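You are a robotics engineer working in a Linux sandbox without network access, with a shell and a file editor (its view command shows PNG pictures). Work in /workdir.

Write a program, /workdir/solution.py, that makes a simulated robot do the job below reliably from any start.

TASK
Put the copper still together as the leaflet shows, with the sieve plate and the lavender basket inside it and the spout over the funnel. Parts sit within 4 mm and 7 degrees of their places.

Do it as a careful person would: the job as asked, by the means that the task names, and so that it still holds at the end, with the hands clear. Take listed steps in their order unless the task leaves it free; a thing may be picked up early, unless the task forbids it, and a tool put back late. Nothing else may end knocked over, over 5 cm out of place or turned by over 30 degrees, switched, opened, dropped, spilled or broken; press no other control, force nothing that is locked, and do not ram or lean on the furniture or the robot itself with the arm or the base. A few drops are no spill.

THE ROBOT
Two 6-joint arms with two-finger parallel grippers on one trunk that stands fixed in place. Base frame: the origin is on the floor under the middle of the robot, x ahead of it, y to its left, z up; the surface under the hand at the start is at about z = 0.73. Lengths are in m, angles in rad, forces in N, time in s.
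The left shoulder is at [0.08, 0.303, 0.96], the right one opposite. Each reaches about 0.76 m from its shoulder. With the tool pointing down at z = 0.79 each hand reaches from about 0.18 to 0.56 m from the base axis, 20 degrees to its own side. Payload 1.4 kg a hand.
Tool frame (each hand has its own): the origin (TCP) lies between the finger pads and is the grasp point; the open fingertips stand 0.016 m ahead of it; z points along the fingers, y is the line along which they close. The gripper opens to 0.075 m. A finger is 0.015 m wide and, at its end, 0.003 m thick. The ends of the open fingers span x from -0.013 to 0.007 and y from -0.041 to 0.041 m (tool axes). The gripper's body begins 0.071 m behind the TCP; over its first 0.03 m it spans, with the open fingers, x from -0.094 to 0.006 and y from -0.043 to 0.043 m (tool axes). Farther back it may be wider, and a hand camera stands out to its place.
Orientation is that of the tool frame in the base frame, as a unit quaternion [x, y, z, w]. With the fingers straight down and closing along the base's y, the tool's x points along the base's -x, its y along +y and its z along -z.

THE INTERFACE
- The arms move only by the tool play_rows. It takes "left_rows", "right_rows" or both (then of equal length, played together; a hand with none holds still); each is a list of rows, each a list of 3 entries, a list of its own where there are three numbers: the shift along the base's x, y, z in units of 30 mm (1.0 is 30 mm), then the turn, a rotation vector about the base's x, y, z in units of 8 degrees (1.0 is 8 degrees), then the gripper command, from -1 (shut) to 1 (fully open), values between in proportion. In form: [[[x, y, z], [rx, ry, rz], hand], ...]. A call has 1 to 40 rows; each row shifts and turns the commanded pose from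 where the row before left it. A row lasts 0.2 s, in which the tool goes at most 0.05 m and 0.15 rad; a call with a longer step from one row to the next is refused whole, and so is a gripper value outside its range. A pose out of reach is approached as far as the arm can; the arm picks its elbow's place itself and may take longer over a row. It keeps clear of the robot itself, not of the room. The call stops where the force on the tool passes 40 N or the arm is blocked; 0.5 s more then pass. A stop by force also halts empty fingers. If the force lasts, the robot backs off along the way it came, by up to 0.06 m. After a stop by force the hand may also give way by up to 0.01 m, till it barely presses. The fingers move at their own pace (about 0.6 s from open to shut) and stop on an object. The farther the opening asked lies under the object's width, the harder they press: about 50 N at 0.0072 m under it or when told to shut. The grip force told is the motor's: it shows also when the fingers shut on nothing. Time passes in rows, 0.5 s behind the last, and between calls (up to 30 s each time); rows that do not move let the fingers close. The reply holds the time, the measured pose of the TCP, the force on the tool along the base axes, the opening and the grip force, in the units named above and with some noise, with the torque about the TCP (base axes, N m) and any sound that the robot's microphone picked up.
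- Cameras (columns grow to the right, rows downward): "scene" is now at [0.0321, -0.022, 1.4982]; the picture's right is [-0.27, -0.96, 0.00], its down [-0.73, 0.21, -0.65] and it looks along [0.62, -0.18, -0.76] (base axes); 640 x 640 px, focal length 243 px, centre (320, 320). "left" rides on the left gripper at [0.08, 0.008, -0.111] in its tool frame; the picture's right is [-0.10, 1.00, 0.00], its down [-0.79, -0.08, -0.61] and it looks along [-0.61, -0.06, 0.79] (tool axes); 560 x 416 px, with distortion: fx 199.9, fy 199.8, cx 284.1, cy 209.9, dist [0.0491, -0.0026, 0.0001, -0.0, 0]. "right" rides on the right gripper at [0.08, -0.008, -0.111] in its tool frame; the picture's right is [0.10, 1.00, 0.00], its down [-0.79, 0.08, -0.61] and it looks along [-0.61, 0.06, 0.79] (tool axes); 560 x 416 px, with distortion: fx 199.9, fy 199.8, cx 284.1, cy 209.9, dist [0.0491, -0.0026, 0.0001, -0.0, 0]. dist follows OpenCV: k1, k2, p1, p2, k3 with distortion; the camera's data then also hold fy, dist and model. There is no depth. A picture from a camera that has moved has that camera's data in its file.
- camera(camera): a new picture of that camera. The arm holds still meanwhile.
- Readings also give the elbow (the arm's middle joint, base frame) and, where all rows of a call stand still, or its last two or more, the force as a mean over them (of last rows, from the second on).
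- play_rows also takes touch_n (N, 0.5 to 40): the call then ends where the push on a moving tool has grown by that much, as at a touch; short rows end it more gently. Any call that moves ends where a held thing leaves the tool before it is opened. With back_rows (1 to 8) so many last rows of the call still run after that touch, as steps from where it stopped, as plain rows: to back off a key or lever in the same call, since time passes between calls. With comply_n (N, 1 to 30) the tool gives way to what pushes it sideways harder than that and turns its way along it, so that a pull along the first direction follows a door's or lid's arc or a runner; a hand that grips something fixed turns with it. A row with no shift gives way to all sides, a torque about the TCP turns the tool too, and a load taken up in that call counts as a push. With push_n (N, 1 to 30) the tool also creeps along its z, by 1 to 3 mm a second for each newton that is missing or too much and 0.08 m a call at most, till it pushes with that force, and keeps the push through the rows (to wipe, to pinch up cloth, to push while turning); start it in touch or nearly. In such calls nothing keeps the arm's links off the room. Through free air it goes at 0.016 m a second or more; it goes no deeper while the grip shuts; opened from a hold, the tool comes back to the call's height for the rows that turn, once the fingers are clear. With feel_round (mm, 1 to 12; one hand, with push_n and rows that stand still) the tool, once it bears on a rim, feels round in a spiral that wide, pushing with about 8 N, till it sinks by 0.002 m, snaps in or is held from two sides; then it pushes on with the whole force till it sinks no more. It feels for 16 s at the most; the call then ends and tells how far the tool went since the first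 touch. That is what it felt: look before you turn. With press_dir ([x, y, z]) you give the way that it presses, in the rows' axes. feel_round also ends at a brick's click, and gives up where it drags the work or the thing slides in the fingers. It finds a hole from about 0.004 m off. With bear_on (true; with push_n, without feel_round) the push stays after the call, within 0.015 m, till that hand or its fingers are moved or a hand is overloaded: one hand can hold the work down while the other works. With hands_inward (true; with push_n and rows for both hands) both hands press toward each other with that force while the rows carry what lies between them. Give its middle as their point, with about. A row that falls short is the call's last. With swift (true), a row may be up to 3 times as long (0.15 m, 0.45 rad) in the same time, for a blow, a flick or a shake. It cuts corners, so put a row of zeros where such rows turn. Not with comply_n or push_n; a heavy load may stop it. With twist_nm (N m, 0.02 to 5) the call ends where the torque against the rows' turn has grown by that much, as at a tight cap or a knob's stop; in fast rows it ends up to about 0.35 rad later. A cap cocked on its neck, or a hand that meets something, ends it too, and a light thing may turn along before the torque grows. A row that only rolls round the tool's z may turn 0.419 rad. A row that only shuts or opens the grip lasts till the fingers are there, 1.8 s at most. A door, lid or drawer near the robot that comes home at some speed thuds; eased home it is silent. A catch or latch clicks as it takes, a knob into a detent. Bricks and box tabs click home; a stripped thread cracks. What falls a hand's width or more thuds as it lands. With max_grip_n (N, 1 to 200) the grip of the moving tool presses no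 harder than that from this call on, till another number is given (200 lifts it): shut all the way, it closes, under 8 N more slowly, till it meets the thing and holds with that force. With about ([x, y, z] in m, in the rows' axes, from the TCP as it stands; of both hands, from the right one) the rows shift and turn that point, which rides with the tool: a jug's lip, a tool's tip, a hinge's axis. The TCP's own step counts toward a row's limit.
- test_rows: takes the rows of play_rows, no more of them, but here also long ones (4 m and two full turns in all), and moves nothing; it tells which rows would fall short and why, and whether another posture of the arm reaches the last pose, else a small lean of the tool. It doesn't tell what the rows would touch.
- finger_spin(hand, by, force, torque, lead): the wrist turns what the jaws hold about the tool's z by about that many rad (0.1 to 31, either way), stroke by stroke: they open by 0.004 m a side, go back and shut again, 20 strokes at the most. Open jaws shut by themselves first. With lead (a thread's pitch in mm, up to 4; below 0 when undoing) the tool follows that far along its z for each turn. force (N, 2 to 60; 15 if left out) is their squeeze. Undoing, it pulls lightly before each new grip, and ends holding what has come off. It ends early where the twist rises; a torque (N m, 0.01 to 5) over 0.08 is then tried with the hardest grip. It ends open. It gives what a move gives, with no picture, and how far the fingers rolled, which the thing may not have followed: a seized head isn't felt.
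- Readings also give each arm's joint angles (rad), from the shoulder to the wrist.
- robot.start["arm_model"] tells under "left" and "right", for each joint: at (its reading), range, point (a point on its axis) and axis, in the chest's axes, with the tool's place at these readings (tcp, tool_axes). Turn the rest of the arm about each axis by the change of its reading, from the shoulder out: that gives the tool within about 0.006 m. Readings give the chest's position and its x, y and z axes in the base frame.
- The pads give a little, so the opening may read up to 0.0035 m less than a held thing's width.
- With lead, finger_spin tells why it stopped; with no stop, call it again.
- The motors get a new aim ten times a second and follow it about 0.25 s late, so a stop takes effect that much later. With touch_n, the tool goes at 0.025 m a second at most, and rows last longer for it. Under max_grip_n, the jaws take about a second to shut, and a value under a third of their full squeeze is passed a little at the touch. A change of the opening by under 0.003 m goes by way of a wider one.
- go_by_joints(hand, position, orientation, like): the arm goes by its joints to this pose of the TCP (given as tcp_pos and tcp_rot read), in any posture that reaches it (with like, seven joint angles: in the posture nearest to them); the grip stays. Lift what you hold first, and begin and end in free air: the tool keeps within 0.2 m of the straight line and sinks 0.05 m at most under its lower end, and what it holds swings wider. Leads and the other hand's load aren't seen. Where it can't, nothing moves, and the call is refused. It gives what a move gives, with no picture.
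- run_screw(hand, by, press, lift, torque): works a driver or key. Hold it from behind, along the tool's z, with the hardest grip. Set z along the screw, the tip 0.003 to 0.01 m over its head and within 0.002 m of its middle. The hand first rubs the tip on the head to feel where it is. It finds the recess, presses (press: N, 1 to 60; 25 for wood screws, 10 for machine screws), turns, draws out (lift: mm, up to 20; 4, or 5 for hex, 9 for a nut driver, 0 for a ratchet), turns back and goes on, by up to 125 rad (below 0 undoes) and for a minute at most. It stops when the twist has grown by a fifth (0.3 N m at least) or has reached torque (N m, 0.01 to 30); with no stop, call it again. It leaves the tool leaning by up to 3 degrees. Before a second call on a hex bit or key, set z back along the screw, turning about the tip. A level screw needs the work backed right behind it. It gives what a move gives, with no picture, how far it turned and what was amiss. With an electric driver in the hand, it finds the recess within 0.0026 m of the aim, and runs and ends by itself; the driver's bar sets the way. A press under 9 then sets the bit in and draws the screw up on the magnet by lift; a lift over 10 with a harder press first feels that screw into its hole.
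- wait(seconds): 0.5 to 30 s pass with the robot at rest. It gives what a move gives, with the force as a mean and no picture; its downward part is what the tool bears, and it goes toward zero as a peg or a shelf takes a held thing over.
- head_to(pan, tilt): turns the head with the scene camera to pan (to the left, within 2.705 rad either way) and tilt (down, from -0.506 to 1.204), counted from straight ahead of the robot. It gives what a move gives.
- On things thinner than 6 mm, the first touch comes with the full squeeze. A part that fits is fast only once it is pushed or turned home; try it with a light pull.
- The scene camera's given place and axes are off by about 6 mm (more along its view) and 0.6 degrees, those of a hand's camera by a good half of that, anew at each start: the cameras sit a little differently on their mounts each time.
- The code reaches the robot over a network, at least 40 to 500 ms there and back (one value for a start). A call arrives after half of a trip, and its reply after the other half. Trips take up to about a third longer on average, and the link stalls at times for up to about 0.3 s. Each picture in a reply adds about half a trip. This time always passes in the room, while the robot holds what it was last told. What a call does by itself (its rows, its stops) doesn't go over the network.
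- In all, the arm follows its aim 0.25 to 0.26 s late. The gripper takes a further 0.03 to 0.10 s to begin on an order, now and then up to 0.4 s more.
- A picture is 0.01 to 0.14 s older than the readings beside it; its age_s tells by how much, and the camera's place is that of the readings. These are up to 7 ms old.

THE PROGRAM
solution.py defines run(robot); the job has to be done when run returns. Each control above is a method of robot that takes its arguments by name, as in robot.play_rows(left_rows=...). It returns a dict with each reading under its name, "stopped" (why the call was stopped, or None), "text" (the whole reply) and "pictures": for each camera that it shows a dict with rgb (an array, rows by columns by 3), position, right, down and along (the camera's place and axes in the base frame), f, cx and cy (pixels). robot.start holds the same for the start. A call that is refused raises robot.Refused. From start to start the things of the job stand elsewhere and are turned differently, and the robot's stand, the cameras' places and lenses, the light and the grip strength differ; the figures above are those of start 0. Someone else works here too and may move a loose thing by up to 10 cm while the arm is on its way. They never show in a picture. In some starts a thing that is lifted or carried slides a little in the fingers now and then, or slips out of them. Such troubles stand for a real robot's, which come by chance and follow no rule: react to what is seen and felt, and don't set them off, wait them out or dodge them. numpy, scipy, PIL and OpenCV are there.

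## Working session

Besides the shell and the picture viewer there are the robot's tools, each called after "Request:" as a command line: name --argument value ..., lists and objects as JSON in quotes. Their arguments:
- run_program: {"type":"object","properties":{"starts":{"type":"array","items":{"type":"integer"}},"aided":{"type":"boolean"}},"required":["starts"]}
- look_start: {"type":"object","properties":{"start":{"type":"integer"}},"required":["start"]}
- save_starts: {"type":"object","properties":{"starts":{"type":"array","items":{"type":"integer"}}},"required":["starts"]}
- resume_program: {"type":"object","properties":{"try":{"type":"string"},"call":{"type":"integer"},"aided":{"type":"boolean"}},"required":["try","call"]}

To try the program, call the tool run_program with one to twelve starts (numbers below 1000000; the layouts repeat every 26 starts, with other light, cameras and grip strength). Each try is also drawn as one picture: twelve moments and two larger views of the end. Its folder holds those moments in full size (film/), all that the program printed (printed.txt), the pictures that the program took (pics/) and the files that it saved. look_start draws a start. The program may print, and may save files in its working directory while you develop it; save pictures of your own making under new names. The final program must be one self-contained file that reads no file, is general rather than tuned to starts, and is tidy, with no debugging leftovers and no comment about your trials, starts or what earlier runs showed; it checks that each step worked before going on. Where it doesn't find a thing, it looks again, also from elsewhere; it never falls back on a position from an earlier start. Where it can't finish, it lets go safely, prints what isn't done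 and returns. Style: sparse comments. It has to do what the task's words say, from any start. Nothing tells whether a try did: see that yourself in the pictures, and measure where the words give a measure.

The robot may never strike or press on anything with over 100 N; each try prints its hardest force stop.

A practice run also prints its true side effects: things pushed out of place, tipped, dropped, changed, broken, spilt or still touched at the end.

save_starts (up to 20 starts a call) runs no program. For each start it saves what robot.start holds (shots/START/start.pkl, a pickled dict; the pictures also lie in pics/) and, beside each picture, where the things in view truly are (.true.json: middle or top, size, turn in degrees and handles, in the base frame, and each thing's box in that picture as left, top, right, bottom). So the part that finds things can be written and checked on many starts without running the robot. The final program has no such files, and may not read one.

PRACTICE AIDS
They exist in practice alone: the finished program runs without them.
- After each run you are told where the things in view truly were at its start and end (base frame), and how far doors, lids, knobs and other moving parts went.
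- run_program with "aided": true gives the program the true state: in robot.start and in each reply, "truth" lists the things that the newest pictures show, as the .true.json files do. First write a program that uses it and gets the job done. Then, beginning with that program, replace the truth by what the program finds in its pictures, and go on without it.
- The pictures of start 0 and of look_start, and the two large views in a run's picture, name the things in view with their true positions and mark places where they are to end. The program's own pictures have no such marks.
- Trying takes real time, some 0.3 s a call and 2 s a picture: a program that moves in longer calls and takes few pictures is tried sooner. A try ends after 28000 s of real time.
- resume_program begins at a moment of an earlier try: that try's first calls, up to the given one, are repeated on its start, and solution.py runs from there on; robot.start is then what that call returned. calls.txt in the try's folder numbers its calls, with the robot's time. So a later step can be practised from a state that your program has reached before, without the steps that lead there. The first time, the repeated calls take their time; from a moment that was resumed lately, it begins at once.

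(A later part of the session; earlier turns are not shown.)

```bash
cd /workdir/src; cat i_plan.py
```

```text
# ---------------------------------------------------------------- obstacles and paths

CELL, RINGS = 2 * MM, (0, 1, 2, 3, 5, 8, 12, 18, 24, 28, 32, 36)
NOTHING, EFFORT = np.zeros((0, 3)), np.array([1, 1, 0.8, 0.5, 0.5, 0.3])
PARK = {hand: np.array([0.1 * side, -0.45, 2.05, 1.3, 0, 0]) for hand, side in HANDS.items()}


class Terrain:
    """A height map of points and slabs. What is clear of it is also clear all the way up."""

    def __init__(self, points, slabs=(), floor=TABLE):
        corners = np.vstack([points[:, :2]] + [outline for outline, _ in slabs])
        self.low, self.floor = corners.min(0) - 0.08, floor
        self.size = ((corners.max(0) + 0.08 - self.low) / CELL).astype(int)
        heights = np.full(self.size, floor, np.float32)
        np.maximum.at(heights.ravel(), self.cells(points), points[:, 2])
        heights = cv2.morphologyEx(heights, cv2.MORPH_CLOSE, np.ones((3, 3)))
        for outline, top in slabs:
            cells = ((outline - self.low) / CELL).astype(np.int32)[:, ::-1]
            inside = cv2.fillConvexPoly(np.zeros(self.size, np.uint8), cells, 1)
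            heights[(inside > 0) & (heights < top)] = top
        self.layers = np.empty((len(RINGS), heights.size), np.float32)
        for k in range(RINGS[-1] + 1):
            if k in RINGS:
                self.layers[RINGS.index(k)] = heights.ravel()
            kernel = cv2.getStructuringElement(cv2.MORPH_RECT if k % 2 else cv2.MORPH_CROSS, (3, 3))
            heights = cv2.dilate(heights, kernel)

    def cells(self, points):
        x, y = (((points[..., k] - self.low[k]) / CELL).astype(np.int32).clip(0, self.size[k] - 1) for k in (0, 1))
        return x * self.size[1] + y

    def room(self, points, rings=len(RINGS)):
        """At least so far are these points from everything."""
        cells, z = self.cells(points), points[..., 2].astype(np.float32)
        room = np.minimum(z - self.layers[0, cells], RINGS[rings - 1] * CELL)
        for k in range(1, rings):
            room = np.minimum(room, np.maximum(z - self.layers[k, cells], RINGS[k - 1] * CELL))
        (_, _, under), (front, side, top) = PLATFORM.cloud.min(0), PLATFORM.cloud.max(0)
        beside = np.maximum(points[..., 0] - front, abs(points[..., 1]) - side)
        beyond = np.maximum(beside, np.maximum(z - top, under - z))
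        return np.minimum(room, beyond)

    def lift(self, points, ring):
        """How far these points must rise to be above all that lies within a ring's reach of them."""
        return max((self.layers[ring, self.cells(points)] - points[:, 2]).max(), 0)


@functools.cache
def probes(hand, *widths):
    """Points on a gripper that opens to these widths, with the room that each must keep."""
    cloud = FINGERS[1].cloud
    corners = FINGERS[1].pieces[0].corners
    tip = np.vstack([corners, *np.linspace(corners[1:4:2], corners[5::2], 9)[1:-1],
                     thinned(cloud[cloud[:, 2] > -0.012], 9 * MM)])
    shank = np.vstack([p.corners for p in FINGERS[1].pieces[1:]] + [thinned(cloud[cloud[:, 2] < -0.012], 0.016)])
    finger_points = np.vstack([tip + Y * w / 2 for w in widths] + [np.unique(shank, axis=0) + Y * max(widths) / 2])
    body = np.vstack([PALM.cloud[PALM.cloud[:, 2] > -0.15], CAMERAS[hand].cloud])
    points = np.vstack([finger_points, finger_points * (1, -1, 1), thinned(body, 0.024), PALM.pieces[0].corners,
                        CAMERAS[hand].pieces[0].corners])
    return points, np.interp(-points[:, 2], (-0.005, 0.03, 0.07), (1.5 * MM, 4 * MM, 8 * MM))


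def bulk(hand, q):
    """Centres of spheres that cover a gripper roughly."""
    return apply(forward(hand, q), np.array([[0, 0, -0.01], [0.05, 0, -0.11], [-0.01, 0, -0.08], [-0.07, 0, -0.08]]))


class Arm:
    """An arm where it is believed to be mounted, for planning in true joint angles."""

    def __init__(self, hand, stand):
        self.hand, self.stand = hand, stand

    def tool(self, q):
        return self.stand @ forward(self.hand, q)

    def joints(self, T):
        return inverse(self.hand, inv(self.stand) @ T)

    def link_room(self, terrain, q):
        """Room between the links and the terrain, the arm's own shoulder and the other arm, which is parked."""
        hand, idle = self.hand, other(self.hand)
        points, gripper, links = chain(hand, q)[0], bulk(hand, q), limbs(hand, q)
        own = segment_distance(gripper, points[..., :2, :] - [0.1 * Z, 0 * Z], points[..., 1:3, :]).min((-1, -2)) - 0.1
        parked = np.vstack([bulk(idle, PARK[idle]), limbs(idle, PARK[idle])[::2]])
        apart = norm(np.concatenate([gripper, links[..., -3:, :]], -2)[..., None, :] - parked, axis=-1).min((-1, -2))
        ahead = dot(points[..., 4, :] - root(hand), turns(2, q[..., 0])[..., 0]) - 0.08
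        return np.min([terrain.room(apply(self.stand, links)).min(-1) - LIMB_RADIUS, own, apart - 0.14, ahead], 0)

    def room(self, terrain, q, width, load=NOTHING):
        """Room round the whole arm. `load` holds points in the tool's frame."""
        points, keep = probes(self.hand, round(width, 3))
        points, keep = np.vstack([points, load]), np.r_[keep, np.full(len(load), 2 * MM)]
        return np.minimum((terrain.room(apply(self.tool(q), points), 8) - keep).min(-1), self.link_room(terrain, q))

    def hover(self, terrain, T, width, load=NOTHING):
        """The lowest pose straight above this one from which the arm can travel."""
        poses = shifted(T, np.outer(np.arange(0.02, 0.125, 0.005), Z))
        q, margin = self.joints(poses)
        room = np.minimum(self.room(terrain, q, width, load), 0.018)
        worse = (margin < 0.04) | ((room < 0) & (np.maximum.accumulate(room) > 0))
        return poses[np.where(np.cumsum(worse), -1, room).argmax()]

    def route(self, terrain, start, goal, width, load=NOTHING, wanted=0.014):
        """Joint positions that lead to the goal with room to spare, or None."""
        ends = np.array([start, goal])
        tools, at_ends = self.tool(ends), np.minimum(self.room(terrain, ends, width, load), wanted) - 2.5 * MM

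        def clear(a, b):
            q = np.linspace(a, b, int(abs(b - a).max() / 0.025) + 2)
            away = norm(self.tool(q)[:, None, :3, 3] - tools[:, :3, 3], axis=2)
            return (self.room(terrain, q, width, load) >= np.minimum(wanted, (at_ends + 0.15 * away).min(1))).all()

        if clear(start, goal):
            return [goal]
        rng = np.random.default_rng(0)
        shifts = np.vstack([np.outer([0.03, 0.06, 0.1, 0.15], Z), rng.normal(size=(100, 3)) * 0.05 + 0.04 * Z])
        between = rng.dirichlet((1, 1, 0.5), 500) @ [start, goal, PARK[self.hand]]
        between += rng.normal(size=(500, 6)) * (0.2, 0.3, 0.3, 0.3, 0.2, 0.3) - (0, 0.15, 0.1, 0, 0, 0)
        nodes = np.vstack([self.joints(shifted(tools[:, None], shifts))[0].reshape(-1, 6), between, PARK[self.hand]])
        nodes = nodes[(nodes > LOWEST + 0.1).all(1) & (nodes < HIGHEST - 0.1).all(1) & (nodes[:, 2] > 0.65)]
        nodes = np.vstack([ends, nodes[self.room(terrain, nodes, width, load) > wanted + 2 * MM]])
        lengths, checked = norm((nodes[:, None] - nodes) * EFFORT, axis=2) + 0.15, set()
        for _ in range(400):
            path, before = [0], dijkstra(lengths, indices=1, return_predecessors=True)[1]
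            if before[0] < 0:
                break
            while path[-1] != 1:
                path.append(before[path[-1]])
            legs = set(zip(path, path[1:]))
            blocked = [leg for leg in legs - checked if not clear(*nodes[list(leg)])]
            if not blocked:
                return nodes[path[1:]]
            checked |= legs
            for a, b in blocked:
                lengths[a, b] = lengths[b, a] = 0
        if wanted > 0.01 and terrain.floor == TABLE:
            return self.route(terrain, start, goal, width, load, wanted / 2)
        return None


# ---------------------------------------------------------------- grasps and relays

AROUND = 24
ROOMY, TIGHT = 0.018, 0.0105  # how much wider than a part the fingers come down
LET_GO = 2 / 3  # the share of that by which they open again
TOPPLY = ('funnel', 'thermometer', 'pillar')
Carry = collections.namedtuple('Carry', 'cost hand grasp axis width spare target final')


class Grasps:
    """Tool poses in a part's frame, one row of them round the grip's axis for each place, depth and lean."""

    def __init__(self, name, makeshift):
        self.name, self.ways = name, PARTS[name].ways or AROUND
        depths = np.array([1, 5.5, 10] + [11.8] * makeshift) * MM
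        grips = [(grip, 0) for grip in PARTS[name].grips]
        grips += [(grip, 3) for grip in MAKESHIFT_GRIPS.get(name, []) if makeshift]
        rows = [row for grip, penalty in grips for row in self.rows(*grip, depths, penalty)]
        self.poses, self.cost, self.width, self.axis = map(np.array, zip(*rows))

    def rows(self, a, b, width, depths, penalty):
        a, b = (end * MM * Z if np.isscalar(end) else np.array(end) * MM for end in (a, b))
        axis, length, width = frame(a, aligning(Z, unit(b - a))), norm(b - a), width * MM
        cloud, around = thinned(SHAPES[self.name].cloud, 4 * MM), np.arange(AROUND) * 2 * np.pi / AROUND
        sites = [length / 2] if length < 0.012 else np.linspace(4 * MM, length - 4 * MM, int(length / 0.015) + 2)
        for site, depth, lean in itertools.product(sites, depths, np.arange(-130, 131, 10) * DEG):
            poses = axis @ frame(site * Z, pointing(around, lean)) @ frame(-depth * Z)
            x, _, z = apply(inv(poses[0]), np.linspace(a, b, 30)).T
            contact = length * ((z < 0.0135) & (z > -0.015) & (x < 0.005) & (x > 0.867 * z - 0.0135)).mean()
            near = cloud[norm(cloud - poses[0, :3, 3], axis=1) < 0.07]
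            near = apply(inv(poses if self.ways == 1 else poses[:1]), near)
            near[..., 1] = abs(near[..., 1]) - width / 2
            pinched = np.min([p.distance(near).min(-1) for p in FINGERS[1].pieces[:2]], 0) < -1.2 * MM
            cost = np.where(pinched, np.inf, np.zeros(AROUND))
            cost += penalty + 2.5 * max(1 - contact / 0.014, 0) + 3 * (depth > 0.011)
            if self.ways == 4:
                cost += np.where(np.arange(AROUND) % 6, np.inf, 60 * site)
            if contact > 3.5 * MM and np.isfinite(cost).any():
                yield poses, cost, width, np.array([a, b])

    def room(self, terrain, hand, tools, rows, widths):
        room = np.zeros(len(tools))
        for width in set(self.width[rows]):
            points, keep = probes(hand, *(min(width + w, OPEN) for w in widths))
            these = np.flatnonzero(self.width[rows] == width)
            for some in np.array_split(these, len(these) // 400 + 1):
                room[some] = (terrain.room(apply(tools[some], points), 6) - keep).min(1, initial=1)
        return room

    def own_cost(self, R, spare):
        """What each grasp costs wherever the part rests in this rotation, the fingers coming straight down."""
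        cloud, tools = apply(frame(X, R), SHAPES[self.name].cloud), frame(X, R) @ self.poses
        lean = np.arccos(-tools[..., 2, 2].clip(-1, 1))
        cost = self.cost + (lean / (45 * DEG)) ** 2 + (tools[..., 2, 1] / 0.4) ** 2
        if R[2, 2] > 0.99:
            overhead = tools[..., 2, :3] @ unit(MOUNT['right'][:3, 3] * (1, 0, 1))
            cost += np.interp(overhead, np.cos([32 * DEG, 10 * DEG]), (0, 4))
        cost[(lean > 95 * DEG) | (abs(tools[..., 2, 1]) > 0.65)] = np.inf
        if not PARTS[self.name].ways and R[2, 2] > 0.9999:
            row = np.flatnonzero(np.isfinite(cost[:, 0]))
            which, picks = row, tools[row, 0]
        else:
            which = np.nonzero(np.isfinite(cost))
            row, picks = which[0], tools[which]
        extra = tightness(self.room(Terrain(cloud, floor=-1), 'right', picks, row, [spare]) + 1.5 * MM)
        cost[which] += extra[:, None] if which is row else extra
        return cost

    def costs(self, arms, terrain, T, own, spare, rise):
        """The cost of every grasp for each arm with the part at T: (arms, rows, around)."""
        costs = np.full((len(arms), *own.shape), np.inf, np.float32)
        row, column = np.nonzero(np.isfinite(own))
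        tools = T @ self.poses[row, column]
        for k, arm in enumerate(arms):
            q, margin = arm.joints(np.array([tools, shifted(tools, rise * Z)]))
            margin = margin.min(0)
            good = np.flatnonzero(margin > (0.07 if spare > TIGHT else 0.035))
            room = self.room(terrain, arm.hand, tools[good], row[good], [0, spare])
            if T[0, 3] < 0.38:
                low, high = (self.room(terrain, arm.hand, shifted(tools[good], up * Z), row[good], [spare])
                             for up in (0.015, 0.04))
                room = np.minimum(room, np.minimum(low, np.maximum(high, -MM)))
            room = np.minimum(room, arm.link_room(terrain, q[:, good]).min(0) / 2)
            which = row[good], column[good]
            costs[k][which] = own[which] + tightness(room) + strain(q[0, good], margin[good])
        return costs

    def folded(self, costs):
        """The least cost among grasps that the part's symmetry makes alike."""
        return costs.reshape(2, -1, self.ways, AROUND // self.ways).min(2)


def strain(q, margin):
    return 3 * np.exp(-margin / 0.15) + 0.15 * dot(q[:, 4:], q[:, 4:])


def tightness(room):
    return np.where(room > -1.2 * MM, 4 * np.exp(-np.maximum(room, -0.01) / (2.5 * MM)) + 8 * (room < 0), np.inf)


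grasps_of = functools.lru_cache(3)(Grasps)


def standing(name, R, spot):
    """The pose of a part in this rotation with its middle over a spot and its lowest point on it."""
    shape = SHAPES[name]
    return frame(spot - np.r_[(R @ shape.centre)[:2], (np.vstack(shape.hulls) @ R[2]).min()], R)


def plan_transfer(grasps, T, goal, arms, terrain, stopovers, spare, whim):
    """The next carry that brings a part nearer to its goal, if need be by way of one or two stopovers."""
    name = grasps.name
    own = functools.cache(lambda up, spare: grasps.own_cost(aligning(unit(np.array(up)), Z), spare))

    def costs(pose, spare, rise=0.03):
        return grasps.costs(arms, terrain, pose, own(tuple(pose[2, :3].round(2)), spare), spare, rise)

    def step(target, put, cost, final):
        k, row, fold = np.unravel_index((first + grasps.folded(put)).argmin(), first.shape)
        a, b = (fold + c[k, row, fold::first.shape[2]].argmin() * first.shape[2] for c in (take, put))
        target = target @ flat(0, 0, 0, (b - a) * 2 * np.pi / AROUND)
        grasp = T @ grasps.poses[row, a]
        return Carry(cost, arms[k].hand, grasp, grasps.axis[row], grasps.width[row], spare, target, final)

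    take = costs(T, spare)
    take += whim * np.random.default_rng(whim).random(take.shape[:2])[..., None]
    first = grasps.folded(take)
    best, last, stops = (np.inf,), np.zeros_like(first), []
    if goal is not None:
        put = costs(goal, LET_GO * spare, terrain.lift(apply(goal, SHAPES[name].cloud), 3) + 0.02)
        last = grasps.folded(put)
        best = step(goal, put, (first + last).min(), True)
    for batch in stopovers if np.isfinite(first).any() and np.isfinite(last).any() and best[0] > 13 else ():
        for release, rest in batch:
            put = costs(release, spare)
            again = put if rest is release else costs(rest, spare)
            penalty = (6 if name in TOPPLY else 3) + 2 * (rest is not release)
            stops.append((release, put, grasps.folded(put).ravel() + penalty, grasps.folded(again).ravel()))
        if stops:
            puts, takes = (np.array([stop[k] for stop in stops]) for k in (2, 3))
            onward = (takes + last.ravel()).min(1) if goal is not None else np.zeros(len(stops))
            onward = np.minimum(onward, (takes + (puts + onward[:, None]).min(0)).min(1))
            total = (first.ravel() + puts).min(1) + onward
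            if total.min() < best[0]:
                best = step(*stops[total.argmin()][:2], total.min(), False)
        if best[0] < 24:
            break
    return best if np.isfinite(best[0]) else None


@functools.cache
def rolling(name):
    """For each whole degree of tilt, the tilt at which a part comes to rest on level ground."""
    shape, rest = TUB if name == 'bucket' else SHAPES[name], np.arange(181)
    heights = ((shape.cloud.mean(0) - np.vstack(shape.hulls)) @ turns(1, rest * DEG)[:, 2].T).max(0)
    downhill = np.array([min(rest[max(k - 6, 0):k + 7], key=heights.__getitem__) for k in rest])
    for _ in range(40):
        rest = downhill[rest]
    return rest


def rest_tilts(name):
    return sorted(set(rolling(name)) - {0})


def toppled(name, T):
    """Where a part comes to rest that is let go of at this pose on level ground."""
    shape, tilt = SHAPES[name], tilt_of(T)
    fall = rot(unit(cross(Z, T[:3, 2])) * (rolling(name)[round(tilt / DEG)] * DEG - tilt))
    if name == 'swan':
        fall = aligning(T[:3, :3] @ SWAN_SIDES[int(T[2, 1] < 0)][2], Z)
    return standing(name, fall @ T[:3, :3], np.r_[apply(T, shape.centre)[:2], apply(T, shape.cloud)[:, 2].min()])


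def relay_attitudes(name, T):
    """Groups of ways to put a part down for a while: its rotation at release and at rest, and how many yaws to try."""
    fallen = toppled(name, T)
    as_it_is = [(T[:3, :3], fallen[:3, :3], 8)] * int(norm(difference(fallen, T)[3:]) > 5 * DEG)
    if name == 'swan':
        return [[(R, R, 12) for R in SWAN_SIDES], as_it_is]
    upright, rests, ways = np.eye(3), [tilt for tilt in rest_tilts(name) if tilt < 170], PARTS[name].ways
    rolls = spins(4)[1:] if ways == 1 else [upright]
    lying = [turns(1, tilt * DEG) @ R for tilt in rests for R in rolls]
    if ways == 1 and abs(tilt_of(T) - np.pi / 2) < 0.1:
        lying = [T[:3, :3]]
    falls = [(rest + 0.55 * (np.flatnonzero(rolling(name) == rest)[-1] - rest), rest) for rest in [0] + rests]
    falling = [(turns(1, release * DEG) @ R, turns(1, rest * DEG) @ R, 6) for release, rest in falls for R in rolls
               if rest + 10 < release < tilt_of(T) / DEG]
    return [[(upright, upright, {0: 1, 4: 5, 1: 8}[ways])], [(R, R, 8) for R in lying], falling + as_it_is]
```

```bash
cd /workdir/src; cat f_rig.py; cat ../dev/stub.py; sed -n 1,200p ../dev/spy.py
```

```text
# ---------------------------------------------------------------- the robot

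def from_quaternion(q):
    return rot(2 * np.arctan2(norm(q[:3]), q[3]) * unit(np.array(q[:3], float)))


class Rig:
    """The robot's controls. All moves are relative to the last reading, which also updates the belief."""

    def __init__(self, robot, belief):
        self.robot, self.belief, self.reading = robot, belief, {}
        self.opening, self.offsets = {hand: OPEN for hand in HANDS}, {hand: [] for hand in HANDS}
        self.take(robot.start)

    def take(self, reply):
        self.reading.update(reply)
        for hand in HANDS:
            offset = np.median(self.offsets[hand] or [np.zeros(6)], axis=0)
            self.belief.advance(hand, inverse(hand, nudged(self.read_pose(hand), offset))[0])
        return reply.get('stopped')

    def read_pose(self, hand):
        return frame(self.reading[hand + '_tcp_pos'], from_quaternion(self.reading[hand + '_tcp_rot']))

    def width(self, hand):
        return self.reading[hand + '_grip_width']

    def push(self, hand):
        return self.reading.get(hand + '_mean force', self.reading[hand + '_contact_force'])[2]

    def pose(self, hand):
        return forward(hand, self.belief.q[hand])

    def play(self, hand, poses, still=2, **options):
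        """Leads the hand through poses, one a row. Returns why it was stopped, if it was."""
        poses = [self.pose(hand), *poses]
        steps = [difference(b, a) for a, b in zip(poses, poses[1:])] + [np.zeros(6)] * still
        grip = float(np.clip(2 * self.opening[hand] / OPEN - 1, -1, 1))
        rows = [[(s[:3] / 0.03).tolist(), (s[3:] / (8 * DEG)).tolist(), grip] for s in steps]
        for first in range(0, len(rows), 40):
            try:
                stopped = self.take(self.robot.play_rows(**{hand + '_rows': rows[first:first + 40]}, **options))
            except self.robot.Refused as refusal:
                stopped = f'refused ({refusal})'
            if stopped:
                return stopped
        return None

    def follow(self, hand, route, pace=0.035):
        """Moves along straight lines in joint space through these readings, easing in and out."""
        route = np.array([self.belief.q[hand], *route])
        leg, t = spread(abs(np.diff(route, axis=0)).max(1) + 1e-9, 0.004)
        poses = forward(hand, np.vstack([route[:1], route[leg] + np.diff(route, axis=0)[leg] * t[:, None], route[-1:]]))
        turn = norm(np.diff(poses[:, :3, :3], axis=0), axis=(1, 2)) / np.sqrt(2)
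        shift = norm(np.diff(poses[:, :3, 3], axis=0), axis=1)
        run = np.r_[0, np.cumsum(np.maximum(shift, turn / 3.3) / pace)]
        speeds = np.minimum(np.arange(int(run[-1]) + 4) + 1, 3)
        marks = np.cumsum(np.minimum(speeds, speeds[::-1]))
        return self.play(hand, poses[np.searchsorted(run, marks / marks[-1] * run[-1]).clip(0, len(run) - 1)])

    def set_opening(self, hand, width, **options):
        self.opening[hand] = width
        return self.play(hand, [], **options)

    def turn_head(self, pan, tilt):
        self.take(self.robot.head_to(pan=pan, tilt=tilt))

    def photo(self, camera):
        """A hand camera's place is the finer reading of its tool, and shows the offset of the other one."""
        view = View(camera, self.robot.camera(camera=camera)['pictures'][camera])
        if camera in HANDS:
            tool = view.told @ inv(MOUNT[camera])
            self.offsets[camera].append(difference(tool, self.read_pose(camera)))
            self.belief.advance(camera, inverse(camera, tool)[0])
        view.q, view.width = dict(self.belief.q), {hand: self.width(hand) for hand in HANDS}
        return view
import sys,os; os.environ['OMP_NUM_THREADS']=os.environ['OPENBLAS_NUM_THREADS']='1'; sys.path.insert(0,'/workdir/dev')
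from spy import *
def run(robot): go(robot)
from core import *
import pickle,time,traceback,resource
from shapes0 import NAMES,truth_pose
from show import draw
class Spy:
    def __init__(s,r): s.r=r;s.Refused=r.Refused;s.start=r.start;s.truth={};pickle.dump(r.start,open('start.pkl','wb'));s.fresh={};s.log=open('log.pkl','wb');s.absorb(r.start);s.n=0
    def absorb(s,r):
        if r.get('truth'):
            s.fresh={NAMES.get(t['name'],t['name']):t for t in r['truth']};s.truth.update(s.fresh)
    def __getattr__(s,n):
        def f(**k):
            r=getattr(s.r,n)(**k);s.n+=1
            if n=='camera': s.absorb(r);s.last=r
            pickle.dump((n,k,{a:b for a,b in r.items() if a not in('pictures','truth')}),s.log);s.log.flush()
            return r
        return f
class Dev(Builder):
    def __init__(s,robot):
        s.spy=Spy(robot);s.out=open('notes.txt','w');s.rec=open('rec.pkl','wb');s.t0=time.time();super().__init__(s.spy)
    def look(s,c): s.last_view=super().look(c);return s.last_view
    def say(s,*a): print(*a,file=s.out,flush=True)
    def note(s,tag,name,view=None,err=None):
        B=s.belief;h=B.holder.get(name) or (view.name if view is not None and view.name in HANDS else None)
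        o='%3d %-8s %-9s'%(s.spy.n,name,tag)
        if err is not None: o+=' e%s'%' '.join('%.1f'%x for x in err[:3]*1e3)+' r%.1f'%(norm(err[3:])/DEG)
        if h: o+=' F%s w%.0f'%(' '.join('%.0f'%x for x in s.rig.reading[h+'_contact_force']),s.rig.width(h)*1e3)
        if view is not None:
            par=PARTS[name].parent if name in PARTS else 'base';F=s.spy.fresh
            o+=' | '+' '.join('%s %.2f/%d'%(n[:4],*view.seen[n]) for n in (name,par) if n in view.seen)
            low=['%s %.2f/%d'%(n,*v) for n,v in view.seen.items() if v[0]<.33 and v[1]>30 and n in PARTS and n!=name]
            if name in F and name in B.pose:
                mid=lambda n:np.array([{'bucket':.0185,'swan':-.0005}.get(n,0),0,F[n]['size'][2]/2])
                ref=par if par in F and par in B.pose and norm(np.array(F[name]['centre'])-F[par]['centre'])<.15 else None
                if ref:
                    tru=np.array(F[name]['centre'])-F[par]['centre'];bel=apply(B.world(name),mid(name))-apply(B.world(par),mid(par))
                    o+=' | true %s t%d b-t %s t%.1f'%(' '.join('%.0f'%x for x in tru*1e3),F[name]['tilt'],' '.join('%.1f'%x for x in (bel-tru)*1e3),tilt_of(B.world(name))/DEG)
                else: o+=' | abs t%d b-t %s t%.1f'%(F[name]['tilt'],' '.join('%.1f'%x for x in (apply(B.world(name),mid(name))-F[name]['centre'])*1e3),tilt_of(B.world(name))/DEG)
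            if low: o+=' LOW '+', '.join(low)
            cv2.imwrite('v%03d_%s_%s.jpg'%(s.spy.n,name,tag.split()[0]),draw(view,2)[::-1,::-1] if view.name in HANDS else draw(view,2))
            pickle.dump(dict(n=s.spy.n,tag=tag,name=name,pic={k:v for k,v in s.spy.last['pictures'][view.name].items() if k!='rgb'},cam=view.name,pose=view.pose,width=view.width,q=view.q,white=view.white,things={n:B.world(n) for n in B.pose},holder=dict(B.holder),tools={h:B.tool(h) for h in HANDS},truth=dict(s.spy.fresh),seen=view.seen),s.rec);s.rec.flush()
        s.say(o)
    def finish(s):
        F=s.spy.truth;G=truth_pose(F['base']);o=''
        for n in PARTS:
            if n not in F: continue
            c=apply(G,drawn(n)+np.array([{'bucket':.0185,'swan':-.0005}.get(n,0),0,F[n]['size'][2]/2]));e=(F[n]['centre']-c)*1e3
            y=wrap(F[n]['yaw']-F['base']['yaw'],360/PARTS[n].ways) if PARTS[n].ways else 0
            o+=' %s%.1f'%(n[:2],norm(e))+('t%d'%F[n]['tilt'] if F[n]['tilt']>1 else '')+('y%d'%y if abs(y)>1 else '')+('z%.0f'%e[2] if abs(e[2])>1.6 else '')
        s.say('999 FINAL'+o)
        print('calls',s.spy.n,'real %.0f cpu %.0f mem %d'%(time.time()-s.t0,time.process_time(),resource.getrusage(0).ru_maxrss/1e3))
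def go(robot,cls=Dev):
    d=cls(robot)
    try: d.build()
    except Exception: print(traceback.format_exc()[-700:])
    d.finish()
class Dropper(Dev):
    """practice only: lets go of some parts half way, to exercise the recovery"""
    def __init__(s,robot,names):
        super().__init__(robot);s.rng=np.random.default_rng(int(robot.start['pictures']['scene']['rgb'].sum()));s.todo=set(names(s.rng));follow=s.rig.follow
        def f(hand,route,*a,**k):
            n=s.held(hand)
            if n not in s.todo: return follow(hand,route,*a,**k)
            s.todo.discard(n);q=s.belief.q[hand];follow(hand,[q+(route[0]-q)*s.rng.uniform(.15,.7)])
            s.note('DROP at %s'%s.belief.world(n)[:3,3].round(2),n);s.rig.set_opening(hand,min(s.rig.width(hand)+.03,OPEN),still=4);s.rig.set_opening(hand,0,still=5)
            return follow(hand,route,*a,**k)
        s.rig.follow=f
```

```bash
cd /workdir/runs; for d in 019* 02*; do n=$(grep -c "slipped out" $d/printed.txt); nf=$(grep -c "not found" $d/printed.txt); echo "$d slips=$n [$(grep 'slipped out' $d/printed.txt | awk '{print $3}' | tr '\n' ' ')] nf=$nf $(grep -E 'Not done|assembled|Error' $d/printed.txt | cut -c1-70)"; done
```

```text
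019_start0 slips=0 [] nf=0 
019_start1 slips=0 [] nf=0 
019_start12 slips=0 [] nf=0 
019_start13 slips=0 [] nf=0 
019_start14 slips=0 [] nf=0 
019_start3 slips=0 [] nf=0 
019_start8 slips=0 [] nf=0 
019_start9 slips=0 [] nf=0 
020_start8 slips=0 [] nf=0 
021_start0 slips=0 [] nf=0 
022_start0 slips=0 [] nf=0 
022_start10 slips=0 [] nf=0 
022_start11 slips=0 [] nf=0 
022_start12 slips=0 [] nf=0 
022_start14 slips=0 [] nf=0 
022_start15 slips=0 [] nf=0 
022_start17 slips=0 [] nf=0 
022_start8 slips=0 [] nf=0 
023_start11 slips=0 [] nf=0 
024_start10 slips=0 [] nf=0 
024_start16 slips=0 [] nf=0 
024_start18 slips=0 [] nf=0 
024_start19 slips=0 [] nf=0 
024_start20 slips=0 [] nf=0 
024_start21 slips=0 [] nf=0 
024_start22 slips=0 [] nf=0 
024_start23 slips=0 [] nf=0 
025_start2 slips=0 [] nf=0 
025_start24 slips=0 [] nf=0 
025_start25 slips=0 [] nf=0 
025_start4 slips=0 [] nf=0 
025_start5 slips=0 [] nf=0 
025_start6 slips=0 [] nf=0 
026_start10 slips=3 [flask swan swan ] nf=0 The still is assembled.
026_start2 slips=3 [pillar swan swan ] nf=0 Not done, these are not in place: swan, thermometer
026_start6 slips=4 [flask pillar swan swan ] nf=0 Not done, these are not in place: swan, thermometer
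026_start7 slips=3 [flask pillar swan ] nf=1 Not done, these are not in place: swan, thermometer
027_start28 slips=0 [] nf=0 The still is assembled.
027_start29 slips=0 [] nf=0 The still is assembled.
027_start33 slips=0 [] nf=0 Not done, these are not in place: flask, pillar, burner, funnel, stove
027_start34 slips=0 [] nf=0 The still is assembled.
027_start36 slips=0 [] nf=0 The still is assembled.
027_start41 slips=3 [burner burner bucket ] nf=0 The still is assembled.
027_start43 slips=0 [] nf=2 The still is assembled.
027_start45 slips=3 [stove stove column ] nf=0 The still is assembled.
028_start52 slips=1 [stove ] nf=0 The still is assembled.
028_start53 slips=1 [burner ] nf=13 Not done, these are not in place: burner, funnel, stove, bucket, boile
028_start54 slips=0 [] nf=0 The still is assembled.
028_start55 slips=1 [burner ] nf=0 The still is assembled.
028_start56 slips=0 [] nf=0 The still is assembled.
028_start57 slips=1 [stove ] nf=0 The still is assembled.
028_start58 slips=0 [] nf=0 The still is assembled.
028_start59 slips=1 [column ] nf=4 The still is assembled.
```

```bash
cd /workdir/runs; for d in 019* 02[0-7]*; do echo "$d $(grep -c -i 'slipped' $d/notes.txt) $(grep -i 'slipped' $d/notes.txt | awk '{print $5}' | tr '\n' ' ') DROP=$(grep -c DROP $d/notes.txt) $(grep FINAL $d/notes.txt | cut -c1-110)"; done 2>&1 | head -60; grep -B3 -A12 slipped 027_start41/notes.txt | cut -c1-190 | head -60
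```

```text
019_start0 1 bucket  DROP=0 999 FINAL fl1.2 pi0.6 bu1.1 fu1.3 st1.5 bu0.5 bo1.5 co1.9 si1.5 co2.5 ba2.5 he2.5 sw1.6 th2.7t6
019_start1 0  DROP=0 999 FINAL fl0.3 pi0.6 bu0.5 fu1.3 st1.5 bu0.5 bo2.5 co2.4 si2.5 co3.7 ba3.7 he2.7 sw2.7 th3.8
019_start12 1 burner  DROP=0 999 FINAL fl0.8 pi0.4 bu4.2t22z4 fu2.2 st2.1 bu384.4t90y114z-86 bo388.7z-58 co204.3z-84 si253.8z-100 co447.7z-
019_start13 2 stove boiler  DROP=0 999 FINAL fl1.3 pi0.3 bu1.2 fu2.0 st1.7 bu1.0 bo1.7 co1.9 si3.0 co1.7 ba2.7 he0.8 sw1.3 th1.6
019_start14 1 coil  DROP=0 999 FINAL fl1.6 pi0.6 bu1.5 fu2.7 st0.7 bu1.0 bo1.6 co1.8 si1.6 co1.6 ba1.6 he1.5 sw1.4 th953.0t69z-922
019_start3 0  DROP=0 999 FINAL fl0.7 pi1.1 bu0.7 fu0.8 st0.5 bu1.0 bo1.4 co2.2 si0.5 co0.8 ba1.7 he1.6 sw1.0 th0.9
019_start8 0  DROP=0 999 FINAL fl1.0 pi0.5 bu0.7 fu2.0 st1.6 bu0.1 bo1.6 co1.9 si2.6 co3.0 ba3.0 he3.6 sw304.1y-166z-148 th395.7z-2
019_start9 0  DROP=0 999 FINAL fl1.2 pi1.2 bu0.5 fu2.1 st0.5 bu1.3 bo0.6 co1.8 si1.8 co0.6 ba1.6 he1.6 sw0.7 th1.2
grep: 020_start8/notes.txt: No such file or directory
grep: 020_start8/notes.txt: No such file or directory
grep: 020_start8/notes.txt: No such file or directory
grep: 020_start8/notes.txt: No such file or directory
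020_start8   DROP= 
grep: 021_start0/notes.txt: No such file or directory
grep: 021_start0/notes.txt: No such file or directory
grep: 021_start0/notes.txt: No such file or directory
grep: 021_start0/notes.txt: No such file or directory
021_start0   DROP= 
022_start0 0  DROP=0 999 FINAL fl1.0 pi0.0 bu1.0 fu2.2 st1.0 bu0.5 bo1.0 co1.8 si1.4 co1.0 ba1.0 he1.0 sw2.1 th1.0t7
022_start10 0  DROP=0 999 FINAL fl1011.9t90z-747 pi0.0 bu1.0 fu102.9t59z-50 st0.0 bu97.9t90y-36z-49 bo1.0 co151.1t91z-81 si1.0 co124
022_start11 0  DROP=0 999 FINAL fl1.3 pi0.2 bu1.0 fu2.5 st1.3 bu0.4y2 bo1.0 co1.9 si1.5 co1.5 ba1.0 he2.0 sw1.7 th2.4
022_start12 0  DROP=0 999 FINAL fl0.8 pi0.4 bu1.3 fu1.8 st1.3 bu0.8 bo2.2 co2.1 si2.2 co2.1 ba3.1 he2.2 sw2.3 th3.2
022_start14 0  DROP=0 999 FINAL fl0.6 pi0.4 bu0.7 fu1.4 st0.8 bu1.4y2 bo1.6 co2.5 si1.6 co1.6 ba0.7 he1.6 sw1.9 th1.9
022_start15 1 boiler  DROP=0 999 FINAL fl1.7 pi0.2 bu0.9 fu2.4 st1.0 bu1.7 bo1.0 co1.8 si0.1 co0.1 ba0.1 he0.1 sw0.7 th1.7
022_start17 0  DROP=0 999 FINAL fl1.3 pi0.4 bu1.1 fu2.0 st1.5 bu1.2 bo1.8 co2.3 si2.5 co1.5 ba2.5 he1.8 sw0.9y2 th2.9
022_start8 0  DROP=0 999 FINAL fl1.7 pi0.5 bu0.8 fu1.0 st2.2 bu0.9 bo3.0 co1.6 si3.0 co1.6 ba2.2 he1.6 sw1.8 th2.4
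grep: 023_start11/notes.txt: No such file or directory
grep: 023_start11/notes.txt: No such file or directory
grep: 023_start11/notes.txt: No such file or directory
grep: 023_start11/notes.txt: No such file or directory
023_start11   DROP= 
024_start10 1 swan  DROP=0 999 FINAL fl1.0 pi0.0 bu1.0 fu1.4 st0.0 bu1.1 bo0.0 co2.7 si1.0 co1.0 ba1.0 he0.0 sw342.1t114y13z-181 th352.3z
024_start16 0  DROP=0 999 FINAL fl1.5 pi1.1 bu0.9 fu1.6 st1.7 bu0.7 bo2.3 co2.0 si1.7 co2.3 ba3.1 he2.7 sw1.9 th1.9
024_start18 0  DROP=0 999 FINAL fl0.2 pi0.2 bu1.7 fu1.1 st1.7 bu0.5 bo2.6 co2.1 si3.5 co3.5 ba3.6 he2.5 sw2.8 th3.4
024_start19 0  DROP=0 999 FINAL fl2.1 pi1.3 bu1.2 fu2.3 st0.6 bu1.6 bo1.9 co1.8 si1.9 co1.2 ba2.6 he1.2 sw1.6 th2.4
024_start20 0  DROP=0 999 FINAL fl1.5 pi0.5 bu0.7 fu0.5 st1.0 bu0.7 bo1.9 co1.8 si1.9 co1.9 ba2.5 he1.9 sw1.3 th1.2
024_start21 0  DROP=0 999 FINAL fl0.6 pi0.2 bu0.1 fu0.4 st1.4 bu0.5y-2 bo0.9 co1.8 si0.1 co1.4 ba1.0 he1.0 sw1.1 th3.1
024_start22 2 basket basket  DROP=0 999 FINAL fl1.6 pi0.2 bu0.5 fu2.4 st1.0 bu0.5 bo1.7 co1.8 si1.7 co1.7 ba2.4 he2.6 sw0.8 th1.8
024_start23 0  DROP=0 999 FINAL fl0.2 pi0.2 bu0.6 fu0.9 st1.9 bu1.3 bo1.9 co1.8 si1.6 co1.9 ba0.6 he1.6 sw1.0 th2.7
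025_start2 3 flask bucket boiler  DROP=4 999 FINAL fl1.4 pi0.7t180 bu0.3 fu1.2 st1.0 bu0.9 bo1144.2t98z-787 co226.7t26z-78 si213.5z-100 co204.9z-120 ba
025_start24 4 pillar funnel column helmet  DROP=4 999 FINAL fl1.4 pi1.3 bu0.5 fu1.9 st1.2 bu1.6 bo0.6 co2.0 si1.2 co0.6 ba0.6 he445.4t123z-169 sw340.8y10z-148 t
025_start25 5 funnel column helmet swan thermometer  DROP=5 999 FINAL fl1.7 pi0.7 bu1.4 fu1.6 st0.4 bu0.4 bo0.8 co1.6 si1.0 co0.8 ba1.6 he0.8 sw1.4 th1.9
025_start4 5 flask flask burner bucket boiler  DROP=4 999 FINAL fl0.6 pi0.9 bu0.5 fu1.9 st1.3 bu0.6 bo1044.7t82z-785 co186.3z-84 si382.4z-112 co214.8z-112 ba292.1z-
025_start5 4 funnel bucket coil column  DROP=4 999 FINAL fl1.4 pi0.0 bu1.0 fu3.2 st1.0 bu1.1 bo2.0 co2.1 si3.2 co436.0t90z-125 ba197.6z-132 he402.3z-164 sw35
025_start6 4 flask stove helmet swan  DROP=5 999 FINAL fl1.0 pi0.0 bu1.0 fu1.0 st0.0 bu0.5y-2 bo1.0 co1.8 si1.0 co1.4 ba2.2 he1.0 sw342.5t96y-108z-175 th43
026_start10 3 flask swan swan  DROP=3 999 FINAL fl1.4 pi1.0 bu1.0 fu2.0 st1.4 bu1.1 bo1.4 co2.1 si1.0 co2.2 ba2.0 he2.8 sw2.5 th3.0
026_start2 3 pillar swan swan  DROP=3 999 FINAL fl1.3 pi1.1 bu0.5 fu2.3 st0.5 bu1.8 bo1.5 co2.3 si0.5 co1.8 ba2.5 he1.8 sw293.6t97y6z-191 th399.4z-2
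026_start6 4 flask pillar swan swan  DROP=3 999 FINAL fl1.4 pi0.0t180 bu0.0 fu0.0 st1.0 bu0.5 bo2.0 co2.5 si1.4 co1.4 ba2.2 he2.2 sw272.6t97y155z-191 th43
026_start7 3 flask pillar swan  DROP=3 999 FINAL fl1.9 pi0.9 bu1.0 fu2.9 st1.0 bu1.9 bo2.4 co2.8 si2.4 co2.9 ba2.9 he2.9 sw311.2t114y16z-181 th323.0z
027_start28 0  DROP=0 999 FINAL fl1.2 pi0.4 bu1.5 fu0.3 st1.5 bu1.2 bo2.5 co2.0 si2.5 co2.7 ba3.5 he2.5 sw2.5 th2.7
027_start29 0  DROP=0 999 FINAL fl0.7 pi1.1 bu0.5 fu1.5 st0.8 bu1.0 bo1.6 co2.8 si1.6 co0.8 ba0.9 he1.6 sw1.0y2 th1.9
027_start33 0  DROP=0 999 FINAL fl186.8z-10 pi240.4y-5 bu315.2z-4 fu136.3z-46 st390.6t13z-10 bu357.7t6y-156z-69 bo282.8z-50 co430.3z
027_start34 0  DROP=0 999 FINAL fl1.0 pi0.5 bu0.8 fu1.0 st2.2 bu1.4 bo3.0 co2.1 si3.6 co2.2 ba3.6 he2.2 sw2.6 th3.1
027_start36 0  DROP=0 999 FINAL fl1.4 pi0.0 bu1.0 fu2.2 st1.0 bu1.1 bo1.0 co2.1 si1.0 co1.4 ba2.2 he1.4 sw2.1 th1.7
027_start41 3 burner burner bucket  DROP=0 999 FINAL fl1.4 pi0.2 bu1.0 fu1.4 st1.4 bu1.0 bo1.0 co2.7 si0.1 co1.0 ba2.2 he1.0 sw2.2 th1.4
027_start43 0  DROP=0 999 FINAL fl0.3 pi0.4 bu1.8 fu0.7 st1.5 bu1.2 bo1.5 co2.3 si1.5 co1.5 ba0.5 he1.8 sw0.8 th1.1
027_start45 3 stove stove column  DROP=0 999 FINAL fl2.1 pi0.8 bu1.2 fu1.4 st0.6 bu1.8 bo1.6 co2.0 si1.9 co1.6 ba1.6 he1.0 sw1.8 th2.0
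193 burner   at grasp  e-0.8 -0.4 6.3 r0.2 F0 0 0 w48 | burn 0.64/104 base 0.79/134 | abs t0 b-t 0.2 0.1 0.0 t0.0
195 burner   shut 28.7 of 30.0 e-1.2 -0.3 0.4 r0.4
197 burner   lifted    F-0 -0 -0 w29 | burn 0.60/91 base 0.79/152 | abs t0 b-t 0.4 0.2 0.6 t0.0
198 base     SETBACK the burner slipped out of the fingers
201 burner   search    F1 0 0 w30 | base 0.77/281
203 burner   search    F-2 -0 -0 w30 | base 0.68/137
205 burner   search    F-0 1 0 w30 | base 0.75/256
205 burner   found {'burner': [0.6, 0.59, 0.56]}
205 burner   plan left c7.8 lean 0 0 True
207 burner   inspect   F-0 -0 0 w48 | burn 0.65/70 base 0.80/175 | abs t0 b-t -0.5 0.2 -0.2 t0.0
207 burner   fault 59.69
209 burner   hover     e1.9 -0.1 48.0 r0.7 F0 -0 0 w48 | burn 0.59/90 base 0.79/138 | abs t0 b-t -0.3 0.3 0.0 t0.0
214 burner   at grasp  e-1.8 0.9 5.6 r0.6 F-0 -0 1 w48 | burn 0.60/105 base 0.79/110 | abs t0 b-t -0.3 0.3 0.1 t0.0 LOW boiler 0.27/44
216 burner   shut 28.7 of 30.0 e-0.7 0.6 0.7 r0.5
218 burner   lifted    F0 0 -1 w29 | burn 0.59/91 base 0.79/135 | abs t0 b-t 0.4 0.5 0.4 t0.3
220 burner   over      e3.9 2.5 33.6 r0.9 F-0 1 -0 w29 | burn 0.55/91 base 0.76/261 | true 7 88 54 t0 b-t -0.1 -0.5 0.6 t0.9
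221 base     SETBACK the burner slipped out of the fingers
224 burner   search    F0 -1 -0 w30 | base 0.74/307
226 burner   search    F0 -0 1 w30 | base 0.74/235
228 burner   search    F0 -0 -1 w30 | base 0.68/291
230 burner   search    F-0 2 1 w30 | base 0.75/251
230 burner   found {'burner': [0.53, 0.53, 0.53]}
230 burner   plan left c12.8 lean 0 0 True
232 burner   inspect   F-1 0 -0 w48 | burn 0.63/60 base 0.75/331 | true 4 85 21 t0 b-t -1.2 -0.7 -0.2 t0.0
232 burner   fault 0.22
232 funnel   plan right c8.7 lean 0 60 True
235 funnel   inspect   F0 -1 1 w52 | funn 0.71/88 | abs t60 b-t 0.7 0.7 -0.5 t58.3
237 funnel   inspect   F0 -0 0 w52 | funn 0.70/78 | abs t60 b-t 1.0 0.7 -1.1 t59.1
237 funnel   fault 73.20
--
318 bucket   at grasp  e0.4 0.7 6.1 r0.5 F-0 0 0 w75 | buck 0.66/300 | abs t0 b-t 1.2 0.3 -0.4 t0.1
320 bucket   shut 56.8 of 56.6 e0.6 0.5 0.8 r0.3
321 base     SETBACK the right arm was stopped: stopped in row 7 (right hand): the held thing left the tool; the commanded pose is now the measured one
322 base     SETBACK the bucket slipped out of the fingers
325 bucket   search    F1 1 1 w30 | pill 0.74/68
327 bucket   search    F-0 1 0 w30 | pill 0.73/76
329 bucket   search    F1 0 1 w30 | pill 0.74/30
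331 bucket   search    F0 -1 -0 w30 | pill 0.64/101
331 bucket   found {'bucket': [0.57, 0.51, 0.56]}
331 bucket   plan right c3.0 lean 20 20 True
333 bucket   inspect   F0 0 -1 w74 | buck 0.11/206 | abs t0 b-t 10.6 -44.7 -7.7 t0.0
335 bucket   inspect   F2 -2 0 w74 | buck 0.06/175 | abs t0 b-t 10.8 -44.3 -7.0 t0.1
337 bucket   inspect   F-1 0 -0 w74 | buck 0.05/177 | abs t0 b-t 10.9 -44.6 -7.2 t0.1
337 bucket   LOST     
339 bucket   search    F1 -0 -0 w74 | 
341 bucket   search    F-0 0 0 w74 | 
```

```bash
cd /workdir/runs; for d in 019* 022* 024* 027*; do grep -B2 -A7 "slipped" $d/notes.txt | grep -E "shut|lifted|over|near|aligned|SETBACK|found|plan" | cut -c1-150 | sed "s/^/$d /"; done | grep -v "was stopped" | cut -c1-140
```

```text
019_start0 322 bucket   shut 56.5 of 56.6 e-0.4 -0.0 -1.4 r0.3
019_start0 323 base     SETBACK the right arm: stopped in row 10 (right hand): the held thing left the tool; the commanded pose is now the m
019_start0 324 base     SETBACK the bucket slipped out of the fingers
019_start0 331 bucket   found {'bucket': (np.float64(0.45080511818567653), np.float64(0.5232823832888812), 0.5)}
019_start0 331 bucket   plan right c4.6 lean 30 30 True
019_start12 327 burner   shut 28.8 of 30.0 e-0.3 0.4 -2.1 r0.3
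019_start12 329 burner   lifted    F1 -0 -2 w29 | burn 0.56/95 | abs t1 b-t 5.2 -1.4 0.2 t0.9
019_start12 330 base     SETBACK the burner slipped out of the fingers
019_start12 337 burner   found {'burner': (np.float64(0.4722717006492526), np.float64(0.4616840502630672), 0.47)}
019_start12 337 burner   plan right c10.1 lean 3 20 True
019_start13 228 stove    lifted    F-0 0 -2 w56 | stov 0.70/199 | abs t1 b-t -7.3 -0.1 -0.6 t1.3
019_start13 229 base     SETBACK the left arm: stopped in row 11 (left hand): the held thing left the tool; the commanded pose is now the me
019_start13 230 base     SETBACK the stove slipped out of the fingers
019_start13 237 stove    found {} 
019_start13 257 stove    found {'stove': (np.float64(0.5994351660898906), np.float64(0.6019916332120295), 0.56)}
019_start13 465 boiler   lifted    F0 0 -3 w41 | boil 0.67/267 | abs t1 b-t -7.9 0.6 -0.1 t0.5
019_start13 466 base     SETBACK the left arm: stopped in row 6 (left hand): the held thing left the tool; the commanded pose is now the mea
019_start13 467 base     SETBACK the boiler slipped out of the fingers
019_start13 474 boiler   found {'boiler': (np.float64(0.5951414342634814), np.float64(0.594210777877943), 0.56)}
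019_start13 478 boiler   plan left c7.7 lean 48 50 True
019_start14 400 coil     shut 16.9 of 18.0 e1.3 -0.4 -1.6 r0.2
019_start14 402 coil     lifted    F1 1 -0 w17 | coil 0.64/145 | abs t90 b-t -3.3 -5.1 1.0 t89.7
019_start14 403 base     SETBACK the coil slipped out of the fingers
019_start14 410 coil     found {'coil': (np.float64(0.5875390680205155), np.float64(0.5834847332729833), 0.5)}
019_start14 410 coil     plan right c8.7 lean 25 70 True
022_start15 303 boiler   lifted    F-1 0 -2 w42 | boil 0.58/220 | abs t2 b-t 3.4 -3.0 0.7 t2.5
022_start15 304 base     SETBACK the left arm: stopped in row 9 (left hand): the held thing left the tool; the commanded pose is now the mea
022_start15 305 base     SETBACK the boiler slipped out of the fingers
022_start15 314 boiler   found {} 
022_start15 334 boiler   found {'boiler': (np.float64(0.47572503225702206), np.float64(0.4695874822835408), 0.47)}
022_start15 334 boiler   plan left c4.3 lean 1 10 True
024_start10 501 swan     shut 17.3 of 18.0 e0.0 0.5 -2.4 r0.3
024_start10 503 swan     lifted    F-1 0 -0 w17 | swan 0.69/167 helm 0.71/45 | abs t1 b-t 3.7 11.4 -0.8 t0.8
024_start10 504 base     SETBACK the swan slipped out of the fingers
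024_start10 511 swan     found {} 
024_start10 532 swan     found {'swan': (np.float64(0.4130886637247549), np.float64(0.4493430124752566), 0.38)}
024_start10 532 base     SETBACK no way to take the swan
024_start22 514 basket   shut 11.1 of 12.0 e-0.3 -1.4 -0.6 r0.3
024_start22 516 basket   lifted    F1 0 -1 w11 | bask 0.75/125 | abs t27 b-t -1.6 -4.4 -1.4 t27.2
024_start22 517 base     SETBACK the basket slipped out of the fingers
024_start22 524 basket   found {'basket': (np.float64(0.6627145829266796), np.float64(0.6624500510316741), 0.5)}
024_start22 524 basket   plan left c18.2 lean 20 10 relay t90
024_start22 571 basket   lifted    F0 0 0 w34 | bask 0.73/49 colu 0.33/48 | true 27 99 -95 t117 b-t 0.2 -0.6 0.4 t117.1
024_start22 572 base     SETBACK the left arm: stopped in row 30 (left hand): the held thing left the tool; the commanded pose is now the me
024_start22 573 base     SETBACK the basket slipped out of the fingers
024_start22 580 basket   found {'basket': (np.float64(0.5234482922354468), np.float64(0.5677493171822554), 0.56)}
024_start22 580 basket   plan left c10.1 lean 30 30 True
027_start41 195 burner   shut 28.7 of 30.0 e-1.2 -0.3 0.4 r0.4
027_start41 197 burner   lifted    F-0 -0 -0 w29 | burn 0.60/91 base 0.79/152 | abs t0 b-t 0.4 0.2 0.6 t0.0
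027_start41 198 base     SETBACK the burner slipped out of the fingers
027_start41 205 burner   found {'burner': [0.6, 0.59, 0.56]}
027_start41 205 burner   plan left c7.8 lean 0 0 True
027_start41 218 burner   lifted    F0 0 -1 w29 | burn 0.59/91 base 0.79/135 | abs t0 b-t 0.4 0.5 0.4 t0.3
027_start41 220 burner   over      e3.9 2.5 33.6 r0.9 F-0 1 -0 w29 | burn 0.55/91 base 0.76/261 | true 7 88 54 t0 b-t -0.1 -0.5 0.6 t0.9
027_start41 221 base     SETBACK the burner slipped out of the fingers
027_start41 230 burner   found {'burner': [0.53, 0.53, 0.53]}
027_start41 230 burner   plan left c12.8 lean 0 0 True
027_start41 320 bucket   shut 56.8 of 56.6 e0.6 0.5 0.8 r0.3
027_start41 322 base     SETBACK the bucket slipped out of the fingers
027_start41 331 bucket   found {'bucket': [0.57, 0.51, 0.56]}
027_start41 331 bucket   plan right c3.0 lean 20 20 True
027_start45 272 stove    shut 57.0 of 58.0 e-0.2 0.2 1.1 r0.5
027_start45 274 base     SETBACK the stove slipped out of the fingers
027_start45 283 stove    found {'stove': [0.62, 0.62, 0.56]}
027_start45 283 stove    plan left c3.9 lean 30 30 True
027_start45 296 stove    lifted    F1 0 -1 w57 | stov 0.60/208 base 0.72/140 | abs t1 b-t 1.2 1.4 -0.5 t1.2
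027_start45 298 base     SETBACK the stove slipped out of the fingers
027_start45 307 stove    found {'stove': [0.68, 0.69, 0.56]}
027_start45 307 stove    plan left c3.8 lean 30 30 True
027_start45 520 column   shut 41.6 of 42.0 e-0.6 0.0 1.3 r0.5
027_start45 522 base     SETBACK the column slipped out of the fingers
027_start45 531 column   found {'column': [0.56, 0.56, 0.5]}
027_start45 531 column   plan right c43.4T lean 36 32 relay t89
```

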